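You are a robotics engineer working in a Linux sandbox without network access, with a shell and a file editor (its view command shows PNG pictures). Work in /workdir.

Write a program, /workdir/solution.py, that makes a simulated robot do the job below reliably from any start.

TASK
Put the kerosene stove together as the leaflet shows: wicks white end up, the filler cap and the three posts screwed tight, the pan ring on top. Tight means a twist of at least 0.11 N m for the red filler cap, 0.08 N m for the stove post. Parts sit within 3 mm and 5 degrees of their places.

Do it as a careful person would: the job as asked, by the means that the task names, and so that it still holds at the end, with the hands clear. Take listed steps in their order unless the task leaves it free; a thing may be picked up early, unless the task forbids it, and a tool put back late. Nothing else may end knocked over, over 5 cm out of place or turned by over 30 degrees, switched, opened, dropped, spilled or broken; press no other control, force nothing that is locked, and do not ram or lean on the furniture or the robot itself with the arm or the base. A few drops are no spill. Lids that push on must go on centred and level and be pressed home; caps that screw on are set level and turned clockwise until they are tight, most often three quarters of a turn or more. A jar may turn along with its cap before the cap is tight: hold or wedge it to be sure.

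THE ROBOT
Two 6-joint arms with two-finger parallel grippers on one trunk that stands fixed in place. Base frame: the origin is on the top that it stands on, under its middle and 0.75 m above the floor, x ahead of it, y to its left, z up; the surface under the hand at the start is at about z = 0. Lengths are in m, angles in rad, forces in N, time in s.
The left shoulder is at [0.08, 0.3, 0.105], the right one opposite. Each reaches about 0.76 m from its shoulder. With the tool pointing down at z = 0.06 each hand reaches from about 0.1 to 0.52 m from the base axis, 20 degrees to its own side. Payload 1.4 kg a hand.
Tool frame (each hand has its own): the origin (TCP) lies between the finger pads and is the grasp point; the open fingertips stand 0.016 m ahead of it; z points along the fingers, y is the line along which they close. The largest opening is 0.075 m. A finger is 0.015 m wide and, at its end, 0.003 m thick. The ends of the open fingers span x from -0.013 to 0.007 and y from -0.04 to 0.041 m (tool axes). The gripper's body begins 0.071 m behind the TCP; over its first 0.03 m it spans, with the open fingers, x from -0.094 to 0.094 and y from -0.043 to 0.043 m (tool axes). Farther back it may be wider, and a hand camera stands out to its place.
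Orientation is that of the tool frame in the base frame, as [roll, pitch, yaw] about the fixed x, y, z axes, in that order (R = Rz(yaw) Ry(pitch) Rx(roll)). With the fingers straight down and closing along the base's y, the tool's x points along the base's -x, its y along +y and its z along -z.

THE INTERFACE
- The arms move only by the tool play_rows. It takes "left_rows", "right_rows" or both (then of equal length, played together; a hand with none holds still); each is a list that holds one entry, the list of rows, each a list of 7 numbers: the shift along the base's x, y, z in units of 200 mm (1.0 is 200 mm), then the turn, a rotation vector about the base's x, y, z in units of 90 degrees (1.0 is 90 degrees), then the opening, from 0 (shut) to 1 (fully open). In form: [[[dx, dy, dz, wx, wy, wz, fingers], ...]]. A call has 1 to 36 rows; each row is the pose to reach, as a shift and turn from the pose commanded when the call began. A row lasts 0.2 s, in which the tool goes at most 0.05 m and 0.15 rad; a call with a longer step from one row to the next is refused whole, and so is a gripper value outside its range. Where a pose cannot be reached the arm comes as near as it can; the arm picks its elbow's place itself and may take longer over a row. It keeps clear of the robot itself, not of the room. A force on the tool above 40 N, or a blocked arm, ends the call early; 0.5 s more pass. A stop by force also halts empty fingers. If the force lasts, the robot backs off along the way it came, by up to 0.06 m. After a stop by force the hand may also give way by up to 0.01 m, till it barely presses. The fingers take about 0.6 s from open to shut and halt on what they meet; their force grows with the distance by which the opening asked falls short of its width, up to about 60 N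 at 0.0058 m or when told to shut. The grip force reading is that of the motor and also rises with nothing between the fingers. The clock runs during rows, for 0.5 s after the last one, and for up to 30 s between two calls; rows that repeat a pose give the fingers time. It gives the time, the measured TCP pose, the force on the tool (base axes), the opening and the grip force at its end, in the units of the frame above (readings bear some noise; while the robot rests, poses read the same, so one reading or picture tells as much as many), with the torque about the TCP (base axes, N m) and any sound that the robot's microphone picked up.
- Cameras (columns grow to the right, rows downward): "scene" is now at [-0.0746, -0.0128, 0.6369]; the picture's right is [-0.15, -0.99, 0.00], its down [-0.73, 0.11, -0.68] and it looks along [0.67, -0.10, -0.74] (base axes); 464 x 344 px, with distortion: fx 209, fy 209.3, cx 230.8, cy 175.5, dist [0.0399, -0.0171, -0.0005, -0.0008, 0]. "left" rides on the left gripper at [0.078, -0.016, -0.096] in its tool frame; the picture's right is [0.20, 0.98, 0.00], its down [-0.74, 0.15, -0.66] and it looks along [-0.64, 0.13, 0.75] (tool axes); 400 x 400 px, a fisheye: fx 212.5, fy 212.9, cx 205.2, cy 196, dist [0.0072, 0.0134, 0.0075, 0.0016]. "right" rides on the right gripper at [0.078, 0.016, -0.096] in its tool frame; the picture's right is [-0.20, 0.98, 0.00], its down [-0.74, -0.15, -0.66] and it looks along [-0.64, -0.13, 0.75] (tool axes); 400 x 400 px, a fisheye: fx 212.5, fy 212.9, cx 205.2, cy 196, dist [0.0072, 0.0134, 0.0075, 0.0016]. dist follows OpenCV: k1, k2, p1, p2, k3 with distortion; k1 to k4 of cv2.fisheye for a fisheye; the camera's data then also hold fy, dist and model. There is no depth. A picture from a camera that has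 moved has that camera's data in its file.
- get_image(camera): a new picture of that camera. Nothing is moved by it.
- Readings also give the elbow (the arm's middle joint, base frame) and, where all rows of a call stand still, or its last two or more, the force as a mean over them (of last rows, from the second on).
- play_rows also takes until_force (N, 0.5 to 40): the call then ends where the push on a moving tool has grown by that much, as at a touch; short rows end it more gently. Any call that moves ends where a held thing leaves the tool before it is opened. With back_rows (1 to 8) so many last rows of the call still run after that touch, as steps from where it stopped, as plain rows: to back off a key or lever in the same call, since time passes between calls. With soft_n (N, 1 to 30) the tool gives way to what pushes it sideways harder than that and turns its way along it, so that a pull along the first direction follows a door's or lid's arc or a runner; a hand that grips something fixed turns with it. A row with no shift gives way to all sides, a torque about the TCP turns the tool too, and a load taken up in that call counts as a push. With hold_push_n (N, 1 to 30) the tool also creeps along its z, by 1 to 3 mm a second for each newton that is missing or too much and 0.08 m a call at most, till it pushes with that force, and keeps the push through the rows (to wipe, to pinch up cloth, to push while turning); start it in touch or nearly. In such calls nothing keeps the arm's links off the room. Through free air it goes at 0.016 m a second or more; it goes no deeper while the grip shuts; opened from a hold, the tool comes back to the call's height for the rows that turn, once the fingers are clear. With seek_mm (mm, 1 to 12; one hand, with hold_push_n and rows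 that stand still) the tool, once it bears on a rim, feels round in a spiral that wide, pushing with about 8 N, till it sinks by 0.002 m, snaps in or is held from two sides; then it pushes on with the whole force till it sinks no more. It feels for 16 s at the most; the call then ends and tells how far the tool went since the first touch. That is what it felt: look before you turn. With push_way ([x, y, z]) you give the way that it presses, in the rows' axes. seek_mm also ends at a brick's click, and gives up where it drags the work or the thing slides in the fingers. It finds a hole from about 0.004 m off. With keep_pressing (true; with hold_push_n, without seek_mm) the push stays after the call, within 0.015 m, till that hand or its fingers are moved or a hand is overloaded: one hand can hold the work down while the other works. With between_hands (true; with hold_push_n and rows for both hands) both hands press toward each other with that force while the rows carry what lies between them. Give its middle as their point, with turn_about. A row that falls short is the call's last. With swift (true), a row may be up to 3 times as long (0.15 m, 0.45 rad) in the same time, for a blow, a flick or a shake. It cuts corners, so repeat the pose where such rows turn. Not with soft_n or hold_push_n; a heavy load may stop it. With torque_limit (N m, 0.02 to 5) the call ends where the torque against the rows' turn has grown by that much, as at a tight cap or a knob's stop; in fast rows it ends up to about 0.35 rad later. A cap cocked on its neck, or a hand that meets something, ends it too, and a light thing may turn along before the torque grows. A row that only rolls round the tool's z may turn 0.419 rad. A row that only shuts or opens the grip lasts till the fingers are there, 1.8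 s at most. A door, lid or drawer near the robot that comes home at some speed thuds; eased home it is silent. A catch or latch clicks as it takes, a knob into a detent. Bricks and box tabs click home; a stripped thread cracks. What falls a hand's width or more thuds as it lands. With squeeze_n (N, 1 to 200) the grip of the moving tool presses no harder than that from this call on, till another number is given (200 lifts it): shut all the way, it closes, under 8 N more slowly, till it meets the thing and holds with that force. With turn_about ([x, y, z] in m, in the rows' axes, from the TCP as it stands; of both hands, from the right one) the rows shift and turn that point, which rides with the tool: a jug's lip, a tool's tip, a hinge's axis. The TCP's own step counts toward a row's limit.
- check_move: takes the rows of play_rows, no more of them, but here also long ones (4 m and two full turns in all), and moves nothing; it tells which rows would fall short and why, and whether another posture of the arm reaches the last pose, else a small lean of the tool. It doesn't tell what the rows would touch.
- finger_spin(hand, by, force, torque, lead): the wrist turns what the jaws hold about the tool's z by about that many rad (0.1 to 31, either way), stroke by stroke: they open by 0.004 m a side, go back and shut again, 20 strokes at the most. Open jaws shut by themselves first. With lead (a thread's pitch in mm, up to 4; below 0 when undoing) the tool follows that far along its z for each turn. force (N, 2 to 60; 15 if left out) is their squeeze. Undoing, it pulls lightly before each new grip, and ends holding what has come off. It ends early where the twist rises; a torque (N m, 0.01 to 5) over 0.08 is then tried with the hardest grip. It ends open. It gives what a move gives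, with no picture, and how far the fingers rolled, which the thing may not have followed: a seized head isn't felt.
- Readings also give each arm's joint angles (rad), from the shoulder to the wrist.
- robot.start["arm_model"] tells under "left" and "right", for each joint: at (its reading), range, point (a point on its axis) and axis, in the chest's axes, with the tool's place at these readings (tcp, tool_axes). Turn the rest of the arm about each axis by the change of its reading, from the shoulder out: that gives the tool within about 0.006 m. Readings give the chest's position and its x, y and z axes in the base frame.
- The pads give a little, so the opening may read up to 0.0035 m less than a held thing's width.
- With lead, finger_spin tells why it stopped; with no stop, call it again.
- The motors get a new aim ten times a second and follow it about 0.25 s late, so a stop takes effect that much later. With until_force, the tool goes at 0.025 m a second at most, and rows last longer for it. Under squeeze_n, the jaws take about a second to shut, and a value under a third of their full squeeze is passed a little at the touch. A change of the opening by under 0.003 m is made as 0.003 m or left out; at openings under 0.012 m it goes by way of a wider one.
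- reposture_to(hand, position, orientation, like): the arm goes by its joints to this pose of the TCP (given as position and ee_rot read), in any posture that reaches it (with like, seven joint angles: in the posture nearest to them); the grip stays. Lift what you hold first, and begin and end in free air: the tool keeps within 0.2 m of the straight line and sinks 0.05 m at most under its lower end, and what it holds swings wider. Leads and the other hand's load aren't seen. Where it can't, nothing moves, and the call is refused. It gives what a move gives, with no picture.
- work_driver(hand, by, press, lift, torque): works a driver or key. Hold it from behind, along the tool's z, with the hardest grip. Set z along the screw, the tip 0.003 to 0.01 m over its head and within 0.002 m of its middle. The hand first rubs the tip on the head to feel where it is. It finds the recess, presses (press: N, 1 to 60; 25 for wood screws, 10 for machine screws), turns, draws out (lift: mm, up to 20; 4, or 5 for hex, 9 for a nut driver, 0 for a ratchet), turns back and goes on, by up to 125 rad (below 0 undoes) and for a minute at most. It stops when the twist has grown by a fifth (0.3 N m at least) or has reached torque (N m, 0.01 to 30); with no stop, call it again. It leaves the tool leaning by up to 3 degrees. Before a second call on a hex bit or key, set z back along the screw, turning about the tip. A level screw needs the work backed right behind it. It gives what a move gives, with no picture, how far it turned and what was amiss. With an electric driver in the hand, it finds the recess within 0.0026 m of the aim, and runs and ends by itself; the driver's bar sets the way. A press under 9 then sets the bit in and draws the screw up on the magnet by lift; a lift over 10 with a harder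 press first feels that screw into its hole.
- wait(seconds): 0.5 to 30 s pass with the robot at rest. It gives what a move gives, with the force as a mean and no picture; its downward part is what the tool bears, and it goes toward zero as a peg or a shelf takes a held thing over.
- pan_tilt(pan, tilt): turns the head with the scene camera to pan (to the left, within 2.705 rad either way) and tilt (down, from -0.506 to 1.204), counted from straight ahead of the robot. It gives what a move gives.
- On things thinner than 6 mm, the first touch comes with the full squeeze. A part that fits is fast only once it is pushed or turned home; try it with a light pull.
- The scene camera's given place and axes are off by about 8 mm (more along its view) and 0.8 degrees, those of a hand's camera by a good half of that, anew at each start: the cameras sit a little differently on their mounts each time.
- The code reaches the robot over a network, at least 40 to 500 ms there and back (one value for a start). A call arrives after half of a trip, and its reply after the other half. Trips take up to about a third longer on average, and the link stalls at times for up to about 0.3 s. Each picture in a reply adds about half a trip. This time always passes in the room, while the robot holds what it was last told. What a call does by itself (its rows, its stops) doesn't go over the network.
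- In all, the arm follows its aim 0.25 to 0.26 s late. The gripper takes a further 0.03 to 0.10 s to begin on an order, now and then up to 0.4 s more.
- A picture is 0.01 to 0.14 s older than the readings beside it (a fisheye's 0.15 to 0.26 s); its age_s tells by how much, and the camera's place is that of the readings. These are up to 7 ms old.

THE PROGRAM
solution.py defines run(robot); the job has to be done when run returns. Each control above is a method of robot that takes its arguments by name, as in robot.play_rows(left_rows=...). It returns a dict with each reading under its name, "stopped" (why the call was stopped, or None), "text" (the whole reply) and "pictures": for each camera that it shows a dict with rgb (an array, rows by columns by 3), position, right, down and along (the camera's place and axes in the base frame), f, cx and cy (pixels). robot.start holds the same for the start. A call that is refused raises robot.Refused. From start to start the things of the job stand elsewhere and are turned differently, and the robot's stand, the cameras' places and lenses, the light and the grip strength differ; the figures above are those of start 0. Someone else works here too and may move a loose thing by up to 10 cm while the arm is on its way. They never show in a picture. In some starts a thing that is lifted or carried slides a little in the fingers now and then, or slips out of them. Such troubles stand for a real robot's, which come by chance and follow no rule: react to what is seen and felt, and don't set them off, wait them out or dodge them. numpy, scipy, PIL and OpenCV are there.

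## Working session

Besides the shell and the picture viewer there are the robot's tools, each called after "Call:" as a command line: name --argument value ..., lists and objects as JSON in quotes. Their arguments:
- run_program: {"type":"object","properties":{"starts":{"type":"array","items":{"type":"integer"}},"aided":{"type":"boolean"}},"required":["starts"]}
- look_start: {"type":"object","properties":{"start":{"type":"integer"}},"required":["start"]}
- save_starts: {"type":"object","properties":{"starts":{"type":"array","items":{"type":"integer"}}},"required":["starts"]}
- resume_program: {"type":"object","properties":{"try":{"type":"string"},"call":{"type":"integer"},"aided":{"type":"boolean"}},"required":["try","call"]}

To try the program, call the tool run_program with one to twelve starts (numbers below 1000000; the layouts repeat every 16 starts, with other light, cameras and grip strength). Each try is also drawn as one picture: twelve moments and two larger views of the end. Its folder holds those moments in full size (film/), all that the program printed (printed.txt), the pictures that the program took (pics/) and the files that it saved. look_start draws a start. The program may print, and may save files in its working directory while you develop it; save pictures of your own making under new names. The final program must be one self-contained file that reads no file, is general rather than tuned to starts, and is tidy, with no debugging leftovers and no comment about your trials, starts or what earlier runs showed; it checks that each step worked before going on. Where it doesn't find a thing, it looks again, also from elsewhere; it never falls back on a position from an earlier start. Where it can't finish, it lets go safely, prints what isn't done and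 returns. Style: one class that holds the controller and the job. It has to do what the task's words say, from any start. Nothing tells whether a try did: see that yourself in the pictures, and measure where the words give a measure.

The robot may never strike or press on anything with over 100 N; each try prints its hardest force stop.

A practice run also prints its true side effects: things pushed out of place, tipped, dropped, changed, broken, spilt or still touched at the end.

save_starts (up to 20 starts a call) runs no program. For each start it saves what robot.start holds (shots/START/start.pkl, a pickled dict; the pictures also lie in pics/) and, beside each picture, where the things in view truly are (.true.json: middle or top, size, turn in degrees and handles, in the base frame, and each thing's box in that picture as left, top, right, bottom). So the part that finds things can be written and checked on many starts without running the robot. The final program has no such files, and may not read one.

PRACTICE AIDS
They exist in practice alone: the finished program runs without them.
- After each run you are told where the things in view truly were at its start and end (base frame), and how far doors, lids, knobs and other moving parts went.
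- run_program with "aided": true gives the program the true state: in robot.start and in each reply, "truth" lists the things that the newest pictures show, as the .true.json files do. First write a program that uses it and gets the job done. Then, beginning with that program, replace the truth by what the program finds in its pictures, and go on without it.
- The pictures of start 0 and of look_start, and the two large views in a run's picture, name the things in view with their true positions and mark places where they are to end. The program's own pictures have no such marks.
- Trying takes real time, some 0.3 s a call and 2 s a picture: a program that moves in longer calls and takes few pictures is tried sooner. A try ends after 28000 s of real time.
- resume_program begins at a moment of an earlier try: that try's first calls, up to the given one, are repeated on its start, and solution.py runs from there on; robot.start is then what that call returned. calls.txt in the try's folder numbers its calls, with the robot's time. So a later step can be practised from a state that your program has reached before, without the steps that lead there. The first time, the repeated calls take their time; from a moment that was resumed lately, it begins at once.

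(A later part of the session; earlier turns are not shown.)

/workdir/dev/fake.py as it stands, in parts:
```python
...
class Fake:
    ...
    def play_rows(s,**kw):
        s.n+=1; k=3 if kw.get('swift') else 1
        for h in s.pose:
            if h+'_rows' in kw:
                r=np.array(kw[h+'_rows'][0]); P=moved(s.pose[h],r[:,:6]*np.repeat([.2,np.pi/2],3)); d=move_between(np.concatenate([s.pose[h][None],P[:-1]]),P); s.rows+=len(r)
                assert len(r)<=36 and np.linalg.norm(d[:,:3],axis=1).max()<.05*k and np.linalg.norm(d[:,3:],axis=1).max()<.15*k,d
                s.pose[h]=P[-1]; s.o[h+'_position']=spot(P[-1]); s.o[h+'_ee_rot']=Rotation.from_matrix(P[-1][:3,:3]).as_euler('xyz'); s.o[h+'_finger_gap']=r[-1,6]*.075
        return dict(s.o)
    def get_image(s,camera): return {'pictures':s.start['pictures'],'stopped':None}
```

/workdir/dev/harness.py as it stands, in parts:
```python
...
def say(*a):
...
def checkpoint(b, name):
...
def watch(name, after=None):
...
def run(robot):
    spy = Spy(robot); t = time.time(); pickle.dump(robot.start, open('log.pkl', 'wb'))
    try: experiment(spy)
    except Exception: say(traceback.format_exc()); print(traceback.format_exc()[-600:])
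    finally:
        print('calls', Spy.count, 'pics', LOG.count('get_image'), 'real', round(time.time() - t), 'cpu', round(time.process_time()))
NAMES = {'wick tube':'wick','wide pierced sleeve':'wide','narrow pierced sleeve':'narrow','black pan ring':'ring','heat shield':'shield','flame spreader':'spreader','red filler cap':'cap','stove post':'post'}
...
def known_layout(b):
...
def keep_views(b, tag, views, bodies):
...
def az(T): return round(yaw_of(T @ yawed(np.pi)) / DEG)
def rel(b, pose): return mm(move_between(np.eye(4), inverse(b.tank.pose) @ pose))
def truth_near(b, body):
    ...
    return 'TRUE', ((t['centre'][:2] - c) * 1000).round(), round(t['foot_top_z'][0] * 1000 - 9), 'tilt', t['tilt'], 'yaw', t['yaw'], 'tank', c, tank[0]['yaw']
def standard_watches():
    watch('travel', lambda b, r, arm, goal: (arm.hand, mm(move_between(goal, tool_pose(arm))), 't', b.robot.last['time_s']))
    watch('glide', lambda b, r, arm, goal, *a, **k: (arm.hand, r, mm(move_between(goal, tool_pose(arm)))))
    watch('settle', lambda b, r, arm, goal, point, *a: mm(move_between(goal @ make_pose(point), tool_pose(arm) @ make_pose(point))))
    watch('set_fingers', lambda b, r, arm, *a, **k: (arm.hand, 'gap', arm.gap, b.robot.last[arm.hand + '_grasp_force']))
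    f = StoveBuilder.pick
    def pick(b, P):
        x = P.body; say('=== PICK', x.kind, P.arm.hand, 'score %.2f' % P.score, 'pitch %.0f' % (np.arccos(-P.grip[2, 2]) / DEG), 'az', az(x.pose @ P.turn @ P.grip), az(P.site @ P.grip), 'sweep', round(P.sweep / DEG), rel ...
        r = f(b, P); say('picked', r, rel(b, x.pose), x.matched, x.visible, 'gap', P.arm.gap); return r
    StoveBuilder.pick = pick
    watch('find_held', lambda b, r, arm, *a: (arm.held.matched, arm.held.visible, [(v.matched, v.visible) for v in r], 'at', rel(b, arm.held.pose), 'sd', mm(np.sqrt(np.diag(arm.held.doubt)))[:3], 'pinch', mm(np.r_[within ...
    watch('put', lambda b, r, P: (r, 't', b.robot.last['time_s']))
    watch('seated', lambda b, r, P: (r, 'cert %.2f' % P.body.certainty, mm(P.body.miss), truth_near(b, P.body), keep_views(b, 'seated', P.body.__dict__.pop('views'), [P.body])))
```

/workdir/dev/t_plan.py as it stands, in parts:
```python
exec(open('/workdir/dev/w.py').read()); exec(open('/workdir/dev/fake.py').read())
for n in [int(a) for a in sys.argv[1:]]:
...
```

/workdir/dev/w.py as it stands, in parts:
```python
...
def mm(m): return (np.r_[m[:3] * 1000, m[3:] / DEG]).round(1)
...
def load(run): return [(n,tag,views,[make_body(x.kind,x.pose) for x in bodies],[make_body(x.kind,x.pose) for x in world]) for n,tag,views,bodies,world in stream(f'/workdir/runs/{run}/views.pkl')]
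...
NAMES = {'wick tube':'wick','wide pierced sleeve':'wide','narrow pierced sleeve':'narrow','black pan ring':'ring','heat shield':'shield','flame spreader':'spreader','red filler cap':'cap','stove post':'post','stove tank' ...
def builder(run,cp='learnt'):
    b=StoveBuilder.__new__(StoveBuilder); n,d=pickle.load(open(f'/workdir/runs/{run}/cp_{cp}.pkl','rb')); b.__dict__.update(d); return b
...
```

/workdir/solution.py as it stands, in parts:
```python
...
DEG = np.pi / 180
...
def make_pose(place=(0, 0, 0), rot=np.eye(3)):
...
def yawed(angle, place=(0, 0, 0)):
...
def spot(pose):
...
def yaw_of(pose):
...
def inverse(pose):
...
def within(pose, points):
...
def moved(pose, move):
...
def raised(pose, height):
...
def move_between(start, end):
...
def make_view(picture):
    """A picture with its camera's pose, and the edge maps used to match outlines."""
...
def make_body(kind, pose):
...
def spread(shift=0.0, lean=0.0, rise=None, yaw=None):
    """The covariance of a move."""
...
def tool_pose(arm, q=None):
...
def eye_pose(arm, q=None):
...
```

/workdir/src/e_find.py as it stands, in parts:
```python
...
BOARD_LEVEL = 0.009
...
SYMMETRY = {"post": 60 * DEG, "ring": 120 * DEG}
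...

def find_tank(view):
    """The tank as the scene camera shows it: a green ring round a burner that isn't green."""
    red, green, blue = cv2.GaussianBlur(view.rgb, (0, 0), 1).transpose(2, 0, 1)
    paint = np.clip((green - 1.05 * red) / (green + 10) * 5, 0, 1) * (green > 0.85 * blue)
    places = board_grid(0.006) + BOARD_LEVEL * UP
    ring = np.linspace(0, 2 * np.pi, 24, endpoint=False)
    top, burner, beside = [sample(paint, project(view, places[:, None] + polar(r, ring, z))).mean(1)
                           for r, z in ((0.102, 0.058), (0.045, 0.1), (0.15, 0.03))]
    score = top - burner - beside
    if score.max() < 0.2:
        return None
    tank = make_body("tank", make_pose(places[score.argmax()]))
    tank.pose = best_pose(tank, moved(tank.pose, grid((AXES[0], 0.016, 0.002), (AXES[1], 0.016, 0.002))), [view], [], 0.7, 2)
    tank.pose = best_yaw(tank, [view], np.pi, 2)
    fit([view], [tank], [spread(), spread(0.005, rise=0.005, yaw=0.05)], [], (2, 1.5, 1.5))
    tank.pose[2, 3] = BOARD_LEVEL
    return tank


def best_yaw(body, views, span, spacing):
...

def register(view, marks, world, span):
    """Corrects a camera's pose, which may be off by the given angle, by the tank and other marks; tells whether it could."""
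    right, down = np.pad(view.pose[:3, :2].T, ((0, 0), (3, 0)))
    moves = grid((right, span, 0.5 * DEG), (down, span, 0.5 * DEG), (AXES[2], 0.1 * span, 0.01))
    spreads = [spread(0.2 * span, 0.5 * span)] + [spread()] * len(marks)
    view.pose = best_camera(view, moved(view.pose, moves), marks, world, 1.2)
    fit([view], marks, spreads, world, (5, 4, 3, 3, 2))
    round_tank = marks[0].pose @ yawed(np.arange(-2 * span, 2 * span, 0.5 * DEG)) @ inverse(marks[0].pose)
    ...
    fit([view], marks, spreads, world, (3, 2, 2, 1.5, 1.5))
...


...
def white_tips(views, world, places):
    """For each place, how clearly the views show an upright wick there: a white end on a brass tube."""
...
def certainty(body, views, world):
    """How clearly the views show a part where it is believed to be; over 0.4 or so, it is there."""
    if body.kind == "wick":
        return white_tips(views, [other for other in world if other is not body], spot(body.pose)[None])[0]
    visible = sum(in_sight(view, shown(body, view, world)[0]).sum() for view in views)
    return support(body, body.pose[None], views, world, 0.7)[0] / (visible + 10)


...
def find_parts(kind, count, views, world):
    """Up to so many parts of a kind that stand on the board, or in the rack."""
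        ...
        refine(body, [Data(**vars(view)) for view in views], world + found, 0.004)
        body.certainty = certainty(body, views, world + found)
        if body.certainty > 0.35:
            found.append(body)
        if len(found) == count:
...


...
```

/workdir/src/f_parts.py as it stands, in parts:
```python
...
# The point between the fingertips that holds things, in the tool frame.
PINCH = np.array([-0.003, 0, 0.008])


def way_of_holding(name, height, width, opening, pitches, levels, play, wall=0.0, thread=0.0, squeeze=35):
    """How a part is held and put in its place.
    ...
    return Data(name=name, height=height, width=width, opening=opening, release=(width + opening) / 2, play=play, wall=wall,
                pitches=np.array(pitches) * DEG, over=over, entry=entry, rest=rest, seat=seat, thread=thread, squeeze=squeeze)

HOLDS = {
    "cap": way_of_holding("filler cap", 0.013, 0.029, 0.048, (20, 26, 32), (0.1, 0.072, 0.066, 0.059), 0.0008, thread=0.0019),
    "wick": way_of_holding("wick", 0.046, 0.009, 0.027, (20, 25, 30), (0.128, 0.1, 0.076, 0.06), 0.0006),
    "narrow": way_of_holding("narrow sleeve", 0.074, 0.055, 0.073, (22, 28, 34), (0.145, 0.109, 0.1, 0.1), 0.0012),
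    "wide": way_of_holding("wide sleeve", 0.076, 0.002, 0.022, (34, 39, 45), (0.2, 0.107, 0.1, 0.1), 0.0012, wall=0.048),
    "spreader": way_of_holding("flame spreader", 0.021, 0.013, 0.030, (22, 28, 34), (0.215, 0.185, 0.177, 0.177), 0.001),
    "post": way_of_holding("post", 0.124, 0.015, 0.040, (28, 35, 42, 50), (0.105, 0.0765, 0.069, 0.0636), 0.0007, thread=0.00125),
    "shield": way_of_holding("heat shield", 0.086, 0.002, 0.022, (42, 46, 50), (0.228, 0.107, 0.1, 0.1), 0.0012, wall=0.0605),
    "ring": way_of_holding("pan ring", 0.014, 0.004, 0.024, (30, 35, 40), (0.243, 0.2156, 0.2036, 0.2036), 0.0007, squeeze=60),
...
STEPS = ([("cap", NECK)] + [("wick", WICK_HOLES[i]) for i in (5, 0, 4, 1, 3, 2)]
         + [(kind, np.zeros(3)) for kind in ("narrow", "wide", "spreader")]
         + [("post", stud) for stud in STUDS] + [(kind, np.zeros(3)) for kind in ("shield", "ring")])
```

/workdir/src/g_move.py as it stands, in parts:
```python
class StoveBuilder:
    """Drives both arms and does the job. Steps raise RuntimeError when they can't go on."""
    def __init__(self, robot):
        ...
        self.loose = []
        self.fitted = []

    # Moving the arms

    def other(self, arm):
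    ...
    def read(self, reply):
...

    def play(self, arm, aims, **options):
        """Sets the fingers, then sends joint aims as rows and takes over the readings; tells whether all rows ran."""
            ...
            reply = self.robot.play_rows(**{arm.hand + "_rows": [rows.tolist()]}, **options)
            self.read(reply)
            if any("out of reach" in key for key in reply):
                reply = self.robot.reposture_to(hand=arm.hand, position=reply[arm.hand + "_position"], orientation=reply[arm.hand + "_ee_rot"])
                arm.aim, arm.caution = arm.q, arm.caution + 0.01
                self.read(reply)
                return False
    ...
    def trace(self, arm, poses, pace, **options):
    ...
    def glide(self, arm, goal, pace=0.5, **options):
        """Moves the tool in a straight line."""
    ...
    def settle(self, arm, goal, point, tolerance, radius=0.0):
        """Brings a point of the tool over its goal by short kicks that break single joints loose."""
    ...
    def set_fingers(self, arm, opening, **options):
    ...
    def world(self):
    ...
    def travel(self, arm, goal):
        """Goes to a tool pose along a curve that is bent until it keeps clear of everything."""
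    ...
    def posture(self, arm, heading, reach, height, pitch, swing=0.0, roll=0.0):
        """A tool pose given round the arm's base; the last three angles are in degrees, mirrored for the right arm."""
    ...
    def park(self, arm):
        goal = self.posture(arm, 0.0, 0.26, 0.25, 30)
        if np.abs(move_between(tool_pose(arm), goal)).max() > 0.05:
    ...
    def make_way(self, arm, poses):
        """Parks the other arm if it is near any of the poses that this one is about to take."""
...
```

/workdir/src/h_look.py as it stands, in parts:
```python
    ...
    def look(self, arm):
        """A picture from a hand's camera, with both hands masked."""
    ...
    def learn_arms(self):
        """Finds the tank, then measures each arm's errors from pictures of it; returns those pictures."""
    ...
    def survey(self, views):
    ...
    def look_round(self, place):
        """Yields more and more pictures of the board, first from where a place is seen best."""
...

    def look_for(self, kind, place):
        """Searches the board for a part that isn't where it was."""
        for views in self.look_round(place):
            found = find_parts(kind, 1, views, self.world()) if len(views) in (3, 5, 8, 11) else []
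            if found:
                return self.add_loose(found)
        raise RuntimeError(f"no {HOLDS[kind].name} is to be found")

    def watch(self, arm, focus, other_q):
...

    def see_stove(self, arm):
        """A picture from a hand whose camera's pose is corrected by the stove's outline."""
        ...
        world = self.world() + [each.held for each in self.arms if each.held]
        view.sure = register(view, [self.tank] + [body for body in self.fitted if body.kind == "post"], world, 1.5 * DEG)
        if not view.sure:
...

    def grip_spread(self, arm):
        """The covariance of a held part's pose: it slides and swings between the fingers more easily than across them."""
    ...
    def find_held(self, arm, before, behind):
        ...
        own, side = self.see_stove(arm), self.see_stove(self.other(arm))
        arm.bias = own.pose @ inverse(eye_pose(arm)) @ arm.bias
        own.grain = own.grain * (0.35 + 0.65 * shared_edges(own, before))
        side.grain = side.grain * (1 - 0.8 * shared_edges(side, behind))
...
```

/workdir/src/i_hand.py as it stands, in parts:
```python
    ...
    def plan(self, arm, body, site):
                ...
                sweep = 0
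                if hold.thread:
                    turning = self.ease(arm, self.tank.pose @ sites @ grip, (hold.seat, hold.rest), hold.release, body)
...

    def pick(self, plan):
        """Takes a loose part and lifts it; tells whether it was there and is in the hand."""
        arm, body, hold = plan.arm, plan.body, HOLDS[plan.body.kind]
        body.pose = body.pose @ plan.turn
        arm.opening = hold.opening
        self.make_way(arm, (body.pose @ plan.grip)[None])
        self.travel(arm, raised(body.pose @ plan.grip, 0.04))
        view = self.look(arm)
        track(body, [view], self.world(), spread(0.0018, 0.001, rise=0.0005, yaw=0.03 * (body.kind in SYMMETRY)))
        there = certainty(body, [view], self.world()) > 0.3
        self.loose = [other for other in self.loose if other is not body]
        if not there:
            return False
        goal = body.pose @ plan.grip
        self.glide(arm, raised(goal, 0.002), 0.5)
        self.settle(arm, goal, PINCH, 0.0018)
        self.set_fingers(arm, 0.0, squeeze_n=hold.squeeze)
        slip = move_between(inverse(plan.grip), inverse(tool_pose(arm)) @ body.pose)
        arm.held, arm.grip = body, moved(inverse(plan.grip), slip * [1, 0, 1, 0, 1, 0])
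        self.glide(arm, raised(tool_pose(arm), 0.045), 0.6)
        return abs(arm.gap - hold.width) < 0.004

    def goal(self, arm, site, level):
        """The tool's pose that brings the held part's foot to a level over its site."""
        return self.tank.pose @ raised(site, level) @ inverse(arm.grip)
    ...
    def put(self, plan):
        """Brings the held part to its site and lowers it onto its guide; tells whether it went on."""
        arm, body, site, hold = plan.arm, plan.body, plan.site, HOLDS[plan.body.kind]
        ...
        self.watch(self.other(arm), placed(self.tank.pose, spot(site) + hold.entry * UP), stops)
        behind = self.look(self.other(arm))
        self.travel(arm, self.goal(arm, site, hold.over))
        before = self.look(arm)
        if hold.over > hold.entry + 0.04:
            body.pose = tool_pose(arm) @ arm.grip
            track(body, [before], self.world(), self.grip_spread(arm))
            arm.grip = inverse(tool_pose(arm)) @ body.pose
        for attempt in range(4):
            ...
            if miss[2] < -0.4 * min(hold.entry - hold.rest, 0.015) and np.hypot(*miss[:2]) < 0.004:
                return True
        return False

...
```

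View /workdir/tmp/a.png

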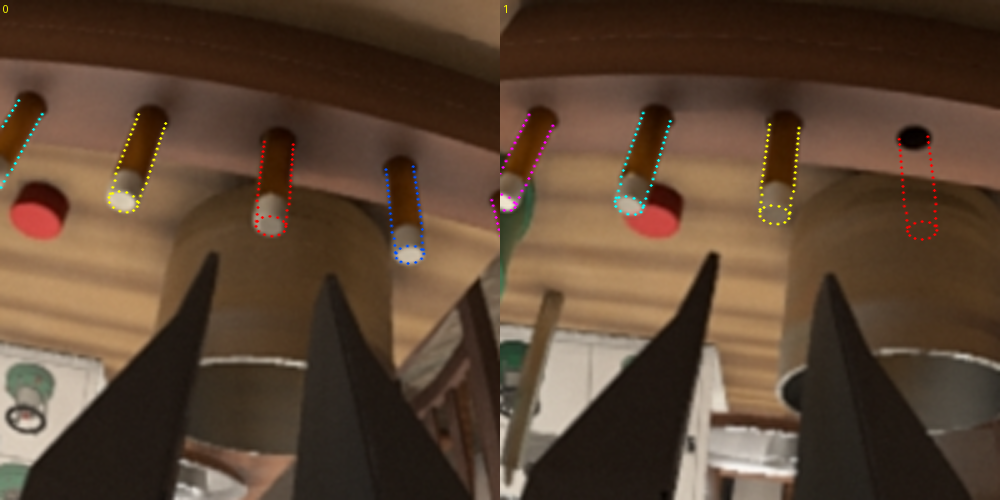

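```bash
cd /workdir && python3 - <<'E'
def sub(p,*pairs):
    s=open(p).read()
    for a,b in zip(pairs[::2],pairs[1::2]):
        assert a in s,(p,a); s=s.replace(a,b)
    open(p,'w').write(s)
sub('src/e_find.py',
'''    """How clearly the views show a part where it is believed to be; over 0.4 or so, it is there."""
    if body.kind == "wick":
        return white_tips(views, [other for other in world if other is not body], spot(body.pose)[None])[0]
''','''    """How clearly the views show a part's outline where it is believed to be; over 0.4 or so, it is there."""
''',
'''        body.certainty = certainty(body, views, world + found)
        if body.certainty > 0.35:
''','''        if (white_tips(views, world + found, spot(body.pose)[None])[0] if racked else certainty(body, views, world + found)) > 0.35:
''',
'def find_tank(view):','def find_tank(view, yaw=0.0, span=np.pi):',
'tank = make_body("tank", make_pose(places[score.argmax()]))','tank = make_body("tank", yawed(yaw, places[score.argmax()]))',
'best_yaw(tank, [view], np.pi, 2)','best_yaw(tank, [view], span, 2)')
sub('src/f_parts.py','wall=0.0, thread=0.0,','wall=0.0, turns=0,','thread=thread','turns=turns','0.066, 0.059), 0.0008, thread=0.0019','0.066, 0.06), 0.0008, turns=3',
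'thread=0.00125','turns=4','(0.128, 0.1, 0.076, 0.06)','(0.128, 0.1, 0.08, 0.06)','0.076, 0.002, 0.022','0.076, 0.0028, 0.022','0.086, 0.002, 0.022','0.086, 0.003, 0.022',
'0.021, 0.013, 0.030','0.021, 0.0145, 0.032','(0.215, 0.185, 0.177, 0.177)','(0.215, 0.185, 0.178, 0.178)')
sub('src/g_move.py','''            self.read(reply)
            if any(''','''            self.read(reply)
            if arm.held and arm.ordered == 0 and not self.grips(arm, arm.held):
                name, arm.held, arm.aim = HOLDS[arm.held.kind].name, None, arm.q if reply["stopped"] else aims[i:i + 36][-1]
                raise RuntimeError(f"the {name} slipped out of the {arm.hand} hand")
            if any(''',
'''    def play(self, arm''','''    def grips(self, arm, body):
        return 0.55 * HOLDS[body.kind].width < arm.gap < HOLDS[body.kind].width + 0.005

    def play(self, arm''',
'goal = self.posture(arm, 0.0, 0.26, 0.25, 30)','goal = self.posture(arm, 0.0, 0.26, 0.25, 30, -25)')
sub('src/h_look.py','''    def grip_spread(''','''    def shift_stove(self, pose):
        """Takes the tank, with all that is fitted to it, to stand at a new place and yaw."""
        change = yawed(yaw_of(pose), np.r_[spot(pose)[:2], BOARD_LEVEL]) @ inverse(self.tank.pose)
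        for body in [self.tank] + self.fitted:
            body.pose = change @ body.pose

    def follow_stove(self, views):
        """Takes up the stove's creep, as far as corrected pictures show it."""
        poses = [eye_pose(view.arm, view.q) @ inverse(view.pose) @ self.tank.pose for view in views if view.sure]
        self.shift_stove(moved(self.tank.pose, np.sum([move_between(self.tank.pose, pose) for pose in poses + [self.tank.pose]], 0) / (len(poses) + 0.5)))

    def find_stove(self):
        """Finds the stove anew with the scene camera, from behind both hands."""
        for arm in self.arms:
            self.park(arm)
        views = [self.see_stove(arm) for arm in self.arms]
        if not any(view.sure for view in views):
            tank = find_tank(make_view(self.robot.get_image(camera="scene")["pictures"]["scene"]), yaw_of(self.tank.pose), 45 * DEG)
            if tank is None:
                raise RuntimeError("the tank isn't in sight")
            self.shift_stove(tank.pose)
            views = [self.see_stove(arm, 4 * DEG) for arm in self.arms]
        self.follow_stove(views)

    def grip_spread(''',
'def see_stove(self, arm):','def see_stove(self, arm, span=1.5 * DEG):','world, 1.5 * DEG)','world, span)',
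'''        arm.bias = own.pose @ inverse(eye_pose(arm)) @ arm.bias
''','''        if not (own.sure or side.sure):
            raise RuntimeError("the stove isn't where it was")
        arm.bias = own.pose @ inverse(eye_pose(arm)) @ arm.bias
''',
'''    def look_for(self, kind, place):
        """Searches the board for a part that isn't where it was."""
        for views in self.look_round(place):
            found = find_parts(kind, 1, views, self.world()) if len(views) in (3, 5, 8, 11) else []''',
'''    def look_for(self, kind, place):
        """Searches the board for a part that isn't where it was."""
        for views in self.look_round(place):
            found = find_parts(kind, 1, views, self.world()) if len(views) in (2, 4, 7, 11) else []''')
s=open('src/i_hand.py').read()
s=s.replace('if hold.thread:','if hold.turns:')
a=s.index('    def pick('); b=s.index('    def goal(')
s=s[:a]+'''    def pick(self, plan):
        """Takes a loose part and lifts it."""
        arm, body, hold = plan.arm, plan.body, HOLDS[plan.body.kind]
        body.pose = body.pose @ plan.turn
        arm.opening = hold.opening
        self.make_way(arm, (body.pose @ plan.grip)[None])
        self.travel(arm, raised(body.pose @ plan.grip, 0.04))
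        view = self.look(arm)
        track(body, [view], self.world(), spread(0.0018, 0.001, rise=0.0005, yaw=0.03 * (body.kind in SYMMETRY)))
        self.loose = [other for other in self.loose if other is not body]
        if certainty(body, [view], self.world()) < 0.3:
            raise RuntimeError(f"the {hold.name} isn't where it was")
        plan.origin, goal = body.pose, body.pose @ plan.grip
        self.glide(arm, raised(goal, 0.002), 0.5)
        self.settle(arm, goal, PINCH, 0.0018)
        self.set_fingers(arm, 0.0, squeeze_n=hold.squeeze)
        if not self.grips(arm, body):
            self.let_go(arm, hold.opening)
            raise RuntimeError(f"the {arm.hand} hand missed the {hold.name}")
        slip = move_between(inverse(plan.grip), inverse(tool_pose(arm)) @ body.pose)
        arm.held, arm.grip = body, moved(inverse(plan.grip), slip * [1, 0, 1, 0, 1, 0])
        self.glide(arm, raised(tool_pose(arm), 0.045), 0.6)

'''+s[b:]
s=s.replace('''        """Brings the held part to its site and lowers it onto its guide; tells whether it went on."""''','''        """Brings the held part to its site and lowers it onto its guide."""''')
s=s.replace('''        behind = self.look(self.other(arm))
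        self.travel(arm, self.goal(arm, site, hold.over))
        before = self.look(arm)
''','''        behind = self.see_stove(self.other(arm))
        self.travel(arm, self.goal(arm, site, hold.over))
        before = self.see_stove(arm)
        if not (before.sure or self.see_stove(self.other(arm)).sure):
            raise RuntimeError("the stove isn't where it was")
''').replace('behind = self.see_stove(self.other(arm))','behind = self.look(self.other(arm))').replace('''            body.pose = tool_pose(arm) @ arm.grip
            track(body, [before]''','''            before.pose, body.pose = eye_pose(arm), tool_pose(arm) @ arm.grip
            track(body, [before]''').replace('''        before = self.see_stove(arm)
''','''        body.pose = tool_pose(arm) @ arm.grip
        before = self.see_stove(arm)
''').replace("before.pose, body.pose = eye_pose(arm), tool_pose(arm) @ arm.grip","before.pose = eye_pose(arm)")
s=s[:s.index('                return True\n        return False')]+'''                return
        raise RuntimeError(f"the {hold.name} won't go on")

    def let_go(self, arm, opening):
        arm.held = None
        self.set_fingers(arm, opening)
        self.glide(arm, raised(tool_pose(arm), 0.04), 0.6)
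        arm.bias = np.eye(4)

    def set_down(self, plan):
        """Puts the held part back where it was taken from."""
        arm, goal = plan.arm, plan.origin @ inverse(plan.arm.grip)
        arm.bias = np.eye(4)
        self.travel(arm, raised(goal, 0.04))
        self.glide(arm, raised(goal, 0.002), 0.4)
        plan.body.pose = plan.origin
        self.loose.append(plan.body)
        self.let_go(arm, HOLDS[plan.body.kind].opening)

    def stroke(self, plan, end, level, pace, **options):
        """Swings the hand round a screwed part's axis, to an angle from the middle of its sweep; tells how far it went."""
        def angle():
            return yaw_of(inverse(self.tank.pose @ plan.site) @ tool_pose(plan.arm) @ plan.arm.grip)

        start = angle()
        goals = self.goal(plan.arm, plan.site @ yawed(np.linspace(start, end, 16)), level)
        return self.trace(plan.arm, goals, pace, free=False, **options), start - angle()

    def screw(self, plan):
        """Runs a part down its thread with a light grip that would slip, then twists it until it twice resists firmly."""
        arm, hold, half = plan.arm, HOLDS[plan.body.kind], plan.sweep / 2
        self.park(self.other(arm))
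        length, turned, stops = hold.turns * 2 * np.pi, 0.0, 0
        while turned < length + 3 * np.pi:
            level = np.interp(turned + half, [0, length], [hold.rest, hold.seat])
            if turned + plan.sweep < length - 10 * DEG:
                arm.opening = 0.0
                turned += max(self.stroke(plan, -half, level, 2.4, swift=True, squeeze_n=15)[1], 0.1)
            else:
                self.set_fingers(arm, 0.0, squeeze_n=35)
                free, angle = self.stroke(plan, -half, level, 0.7, torque_limit=TIGHT)
                turned, stops = turned + max(angle, 0.1), 0 if free else stops + 1
                if stops == 2:
                    return
            arm.opening = hold.release
            self.stroke(plan, half, level, 3.2, swift=True)
        self.set_fingers(arm, 0.0, squeeze_n=6)
        raise RuntimeError(f"the {hold.name} doesn't get tight")
'''
open('src/i_hand.py','w').write(s)
sub('src/f_parts.py','''PINCH = np.array([-0.003, 0, 0.008])
''','''PINCH = np.array([-0.003, 0, 0.008])
# The twist that cap and posts are given, in N m: about twice what the task asks for.
TIGHT = 0.22
''')
E
cat > src/j_job.py <<'E'

    # The job

    def check_seat(self, plan):
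        """Looks at a part that has been let go: counts it as fitted if it sits in its place, or else as loose."""
        body, hold = plan.body, HOLDS[plan.body.kind]
        seat = body.pose = self.tank.pose @ raised(plan.site, hold.seat)
        views = [self.see_stove(arm) for arm in self.arms]
        track(body, views, self.world(), spread(0.0012, 0.012, rise=0.003, yaw=0.2 * (body.kind == "post")))
        miss = move_between(seat, body.pose)
        if certainty(body, views, self.world()) < 0.2:
            raise RuntimeError(f"the {hold.name} isn't in its place")
        if not hold.turns and (miss[2] > 0.0035 or np.hypot(*miss[:2]) > 0.004 or np.hypot(*miss[3:5]) > 4 * DEG):
            self.loose.append(body)
            raise RuntimeError(f"the {hold.name} sits askew")
        body.pose = seat @ yawed(miss[5])
        self.fitted.append(body)
        self.follow_stove(views)

    def choose(self, kind, site):
        """The best plan for the next part of a kind, after a search for any such part that has gone missing."""
        def known(bodies):
            return [body for body in bodies if body.kind == kind]

        if len(known(self.world())) < sum(step[0] == kind for step in STEPS):
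            self.look_for(kind, self.last_seen)
        if not known(self.loose):
            raise RuntimeError(f"no {HOLDS[kind].name} is to be found")
        return max((self.plan(arm, body, site) for arm in self.arms for body in known(self.loose)), key=lambda plan: plan.score)

    def back_off(self, plan):
        """Gets clear after a mishap and makes sure of where the stove is."""
        arm = plan.arm
        self.last_seen = spot(tool_pose(arm))
        if not arm.held:
            self.set_fingers(arm, max(arm.opening, HOLDS[plan.body.kind].release))
        if self.last_seen[2] < 0.24:
            self.glide(arm, raised(tool_pose(arm), 0.035))
        arm.bias = np.eye(4)
        self.find_stove()

    def mount(self, kind, site):
        """Fetches a part of a kind and fits it at its site, with a few tries."""
        hold, plan = HOLDS[kind], None
        for attempt in range(6):
            try:
                if attempt:
                    self.back_off(plan)
                if attempt in (2, 4) and plan.arm.held:
                    self.set_down(plan)
                if not (plan and plan.arm.held):
                    plan = self.choose(kind, site)
                    self.pick(plan)
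                self.put(plan)
                if hold.turns:
                    self.screw(plan)
                self.let_go(plan.arm, hold.release)
                return self.check_seat(plan)
            except RuntimeError as trouble:
                print(f"{trouble}; trying again")
                if plan is None or "to be found" in str(trouble):
                    raise
        if plan.arm.held:
            self.back_off(plan)
            self.set_down(plan)
        raise RuntimeError(f"the {hold.name} can't be fitted")

    def build(self):
        """Does the leaflet's steps in their order, and says which are left if one of them fails."""
        try:
            self.survey(self.learn_arms())
            for kind, place in STEPS:
                self.mount(kind, make_pose(place * [1, 1, 0]))
        except (RuntimeError, self.robot.Refused) as trouble:
            print(f"Stopped: {trouble}. Not fitted:", ", ".join(HOLDS[kind].name for kind, _ in STEPS[len(self.fitted):]))
        else:
            print("The stove is assembled.")
        for arm in self.arms if self.tank else ():
            try:
                self.park(arm)
            except (RuntimeError, self.robot.Refused) as trouble:
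                print(trouble)


def run(robot):
    StoveBuilder(robot).build()
E
python3 - <<'E'
def sub(p,*pairs):
    s=open(p).read()
    for a,b in zip(pairs[::2],pairs[1::2]):
        assert a in s,(p,a); s=s.replace(a,b)
    open(p,'w').write(s)
sub('/workdir/src/g_move.py','        self.fitted = []\n','        self.fitted = []\n        self.last_seen = np.array([0.35, 0, 0])\n')
sub('/workdir/src/h_look.py','''        raise RuntimeError(f"no {HOLDS[kind].name} is to be found")\n''','')
s=open('/workdir/dev/harness.py').read()
s=s[:s.index('def standard_watches')]+'''def standard_watches():
    G = globals(); R = []
    def wrap(name, after):
        f = G[name]
        def g(*a, **k):
            r = f(*a, **k); after(r, *a, **k); return r
        G[name] = g
    wrap('register', lambda r, view, *a: R.append('%s%d/%d' % ('' if r else 'UNSURE', view.matched, view.visible)))
    def regs(): out = 'reg ' + ' '.join(R[-4:]); R.clear(); return out
    C = []
    wrap('certainty', lambda r, body, views, world: C.append((r, views, body.pose)))
    G['print'] = lambda *a, **k: (say('PRINT', *a), __import__('builtins').print(*a, **k))
    watch('travel', lambda b, r, arm, goal: (arm.hand, mm(move_between(goal, tool_pose(arm)))[:3], 't', b.robot.last['time_s']))
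    watch('glide', lambda b, r, arm, goal, *a, **k: (arm.hand, r, mm(move_between(goal, tool_pose(arm)))))
    watch('settle', lambda b, r, arm, goal, point, *a: mm(move_between(goal @ make_pose(point), tool_pose(arm) @ make_pose(point))))
    watch('set_fingers', lambda b, r, arm, *a, **k: (arm.hand, 'gap', arm.gap, b.robot.last[arm.hand + '_grasp_force']))
    watch('stroke', lambda b, r, P, end, level, *a, **k: (r[0], round(r[1] / DEG), 'gap', P.arm.gap, mm(move_between(b.tank.pose @ raised(P.site, level), tool_pose(P.arm) @ P.arm.grip))[:5], 't', b.robot.last['time_s']))
    watch('survey', lambda b, r, v: [(x.kind, rel(b, x.pose)[:2]) for x in b.loose if x.kind != 'rack'])
    watch('look_for', lambda b, r, kind, p: [(x.kind, rel(b, x.pose)) for x in b.loose if x.kind == kind])
    watch('find_stove', lambda b, r: (mm(move_between(np.eye(4), b.tank.pose)), regs()))
    f = StoveBuilder.pick
    def pick(b, P):
        x = P.body; say('=== PICK', x.kind, P.arm.hand, 'score %.2f' % P.score, 'pitch %.0f' % (np.arccos(-P.grip[2, 2]) / DEG), 'az', az(x.pose @ P.turn @ P.grip), az(P.site @ P.grip), 'sweep', round(P.sweep / DEG), rel(b, x.pose)[:3], 't', b.robot.last['time_s']); C.clear()
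        try: f(b, P)
        finally:
            if C: say('picked', 'cert %.2f' % C[-1][0], rel(b, x.pose), 'gap', P.arm.gap, truth_near(b, x)[:5], keep_views(b, 'pick', C[-1][1], [x]))
    StoveBuilder.pick = pick
    watch('find_held', lambda b, r, arm, *a: (regs(), [(v.matched, v.visible) for v in r], 'at', rel(b, arm.held.pose), 'pinch', mm(np.r_[within(arm.grip, PINCH), 0, 0, 0])[:3], truth_near(b, arm.held)[:5], keep_views(b, 'held', r, [arm.held])))
    watch('put', lambda b, r, P: ('t', b.robot.last['time_s']))
    g = StoveBuilder.check_seat
    def seat(b, P):
        C.clear(); S = b.tank.pose @ raised(P.site, HOLDS[P.body.kind].seat)
        try: g(b, P)
        finally:
            if C: say('SEAT', P.body.kind, regs(), 'cert %.2f' % C[-1][0], mm(move_between(S, C[-1][2])), truth_near(b, P.body), 'mine', mm(move_between(np.eye(4), b.tank.pose))[[0, 1, 5]], 't', b.robot.last['time_s'], keep_views(b, 'seat', C[-1][1], [P.body]))
    StoveBuilder.check_seat = seat
    m = StoveBuilder.mount
    def mount(b, kind, site): checkpoint(b, 'step%d' % len(b.fitted)); m(b, kind, site)
    StoveBuilder.mount = mount
'''
s=s.replace("'real', round(time.time() - t), 'cpu', round(time.process_time()))","'real', round(time.time() - t), 'cpu', round(time.process_time()), 'MB', __import__('resource').getrusage(0).ru_maxrss // 1000)")
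open('/workdir/dev/harness.py','w').write(s)
sub('/workdir/dev/w.py',"cp='learnt'):","cp='step0'):")
E
cat > dev/full.py <<'E'
def experiment(robot):
    standard_watches(); StoveBuilder(robot).build()
E
cat > dev/t_fake.py <<'E'
import sys,os,pickle
n=int(sys.argv[1]); d=f'/workdir/tmp/f/start{n}'; os.makedirs(d,exist_ok=True); os.chdir(d); os.system('rm -f log.txt *.pkl')
exec(compile(open('/workdir/solution.py').read(),'/workdir/solution.py','exec')); exec(open('/workdir/dev/fake.py').read())
def register(view,*a): view.doubt=spread(.001,.002); view.matched=view.visible=100; return True
def track(body,views,*a):
    for x in [body]+views: x.doubt=spread(.001,.002); x.matched=x.visible=100
def certainty(*a): return .9
StoveBuilder.grips=lambda *a:True
StoveBuilder.survey=lambda b,v:known_layout(b)
F=Fake(pickle.load(open(f'/workdir/shots/{n}/start.pkl','rb'))); run(F); print('rows',F.rows)
E
sed -i "s/        return dict(s.o)/        s.o['stopped']='torque' if kw.get('torque_limit') else None\n        return dict(s.o)/" dev/fake.py
./build.sh dev/full.py && for n in 1 11 0 12; do python3 dev/t_fake.py $n; done; grep -h "PICK\|PRINT" tmp/f/start0/log.txt | cut -c1-150
```

```text
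Traceback (most recent call last):
  File "/workdir/solution.py", line 1263, in build
    self.survey(self.learn_arms())
                ~~~~~~~~~~~~~~~^^
  File "/workdir/solution.py", line 907, in learn_arms
    self.glide(arm, pointing(spot(now) + 0.1 * UP, self.bearing(arm, spot(now)), 25 * DEG), 0.7)
    ~~~~~~~~~~^^^^^^^^^^^^^^^^^^^^^^^^^^^^^^^^^^^^^^^^^^^^^^^^^^^^^^^^^^^^^^^^^^^^^^^^^^^^^^^^^^
  File "/workdir/solution.py", line 1313, in g
    say(name, 'calls', Spy.count - n, 'cpu %.1f' % (time.process_time() - t), after(self, r, *a, **k) if after else ''); return r
    ~~~^^^^^^^^^^^^^^^^^^^^^^^^^^^^^^^^^^^^^^^^^^^^^^^^^^^^^^^^^^^^^^^^^^^^^^^^^^^^^^^^^^^^^^^^^^^^^^^^^^^^^^^^^^^^^^^^
  File "/workdir/solution.py", line 1286, in say
    with open('log.txt', 'a') as f: print('[%d]' % Spy.count, *a, file=f)
                                    ~~~~~^^^^^^^^^^^^^^^^^^^^^^^^^^^^^^^^
  File "/workdir/solution.py", line 1356, in <lambda>
    G['print'] = lambda *a, **k: (say('PRINT', *a), __import__('builtins').print(*a, **k))
                                  ~~~^^^^^^^^^^^^^
  File "/workdir/solution.py", line 1286, in say
    with open('log.txt', 'a') as f: print('[%d]' % Spy.count, *a, file=f)
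                                    ~~~~~^^^^^^^^^^^^^^^^^^^^^^^^^^^^^^^^
  File "/workdir/solution.py", line 1356, in <lambda>
    G['print'] = lambda *a, **k: (say('PRINT', *a), __import__('builtins').print(*a, **k))
                                  ~~~^^^^^^^^^^^^^
  File "/workdir/solution.py", line 1286, in say
    with open('log.txt', 'a') as f: print('[%d]' % Spy.count, *a, file=f)
                                    ~~~~~^^^^^^^^^^^^^^^^^^^^^^^^^^^^^^^^
  File "/workdir/solution.py", line 1356, in <lambda>
    G['print'] = lambda *a, **k: (say('PRINT', *a), __import__('builtins').print(*a, **k))
                                  ~~~^^^^^^^^^^^^^
  File "/workdir/solution.py", line 1286, in say
    with open('log.txt', 'a') as f: print('[%d]' % Spy.count, *a, file=f)
                                    ~~~~~^^^^^^^^^^^^^^^^^^^^^^^^^^^^^^^^
  File "/workdir/solution.py", line 1356, in <lambda>
    G['print'] = lambda *a, **k: (say('PRINT', *a), __import__('builtins').print(*a, **k))
                                  ~~~^^^^^^^^^^^^^
  File "/workdir/solution.py", line 1286, in say
    with open('log.txt', 'a') as f: print('[%d]' % Spy.count, *a, file=f)
                                    ~~~~~^^^^^^^^^^^^^^^^^^^^^^^^^^^^^^^^
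  File "/workdir/solution.py", line 1356, in <lambda>
    G['print'] = lambda *a, **k: (say('PRINT', *a), __import__('builtins').print(*a, **k))
                                  ~~~^^^^^^^^^^^^^
  File "/workdir/solution.py", line 1286, in say
    with open('log.txt', 'a') as f: print('[%d]' % Spy.count, *a, file=f)
                                    ~~~~~^^^^^^^^^^^^^^^^^^^^^^^^^^^^^^^^
  File "/workdir/solution.py", line 1356, in <lambda>
    G['print'] = lambda *a, **k: (say('PRINT', *a), __import__('builtins').print(*a, **k))
                                  ~~~^^^^^^^^^^^^^
  File "/workdir/solution.py", line 1286, in say
    with open('log.txt', 'a') as f: print('[%d]' % Spy.count, *a, file=f)
                                    ~~~~~^^^^^^^^^^^^^^^^^^^^^^^^^^^^^^^^
  File "/workdir/solution.py", line 1356, in <lambda>
    G['print'] = lambda *a, **k: (say('PRINT', *a), __import__('builtins').print(*a, **k))
                                  ~~~^^^^^^^^^^^^^
  File "/workdir/solution.py", line 1286, in say
    with open('log.txt', 'a') as f: print('[%d]' % Spy.count, *a, file=f)
                                    ~~~~~^^^^^^^^^^^^^^^^^^^^^^^^^^^^^^^^
  File "/workdir/solution.py", line 1356, in <lambda>
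    G['print'] = lambda *a, **k: (say('PRINT', *a), __import__('builtins').print(*a, **k))
                                  ~~~^^^^^^^^^^^^^
  File "/workdir/solution.py", line 1286, in say
    with open('log.txt', 'a') as f: print('[%d]' % Spy.count, *a, file=f)
                                    ~~~~~^^^^^^^^^^^^^^^^^^^^^^^^^^^^^^^^
  File "/workdir/solution.py", line 1356, in <lambda>
    G['print'] = lambda *a, **k: (say('PRINT', *a), __import__('builtins').print(*a, **k))
                                  ~~~^^^^^^^^^^^^^
  File "/workdir/solution.py", line 1286, in say
    with open('log.txt', 'a') as f: print('[%d]' % Spy.count, *a, file=f)
                                    ~~~~~^^^^^^^^^^^^^^^^^^^^^^^^^^^^^^^^
  File "/workdir/solution.py", line 1356, in <lambda>
    G['print'] = lambda *a, **k: (say('PRINT', *a), __import__('builtins').print(*a, **k))
                                  ~~~^^^^^^^^^^^^^
  File "/workdir/solution.py", line 1286, in say
    with open('log.txt', 'a') as f: print('[%d]' % Spy.count, *a, file=f)
                                    ~~~~~^^^^^^^^^^^^^^^^^^^^^^^^^^^^^^^^
  File "/workdir/solution.py", line 1356, in <lambda>
    G['print'] = lambda *a, **k: (say('PRINT', *a), __import__('builtins').print(*a, **k))
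                                  ~~~^^^^^^^^^^^^^
  File "/workdir/solution.py", line 1286, in say
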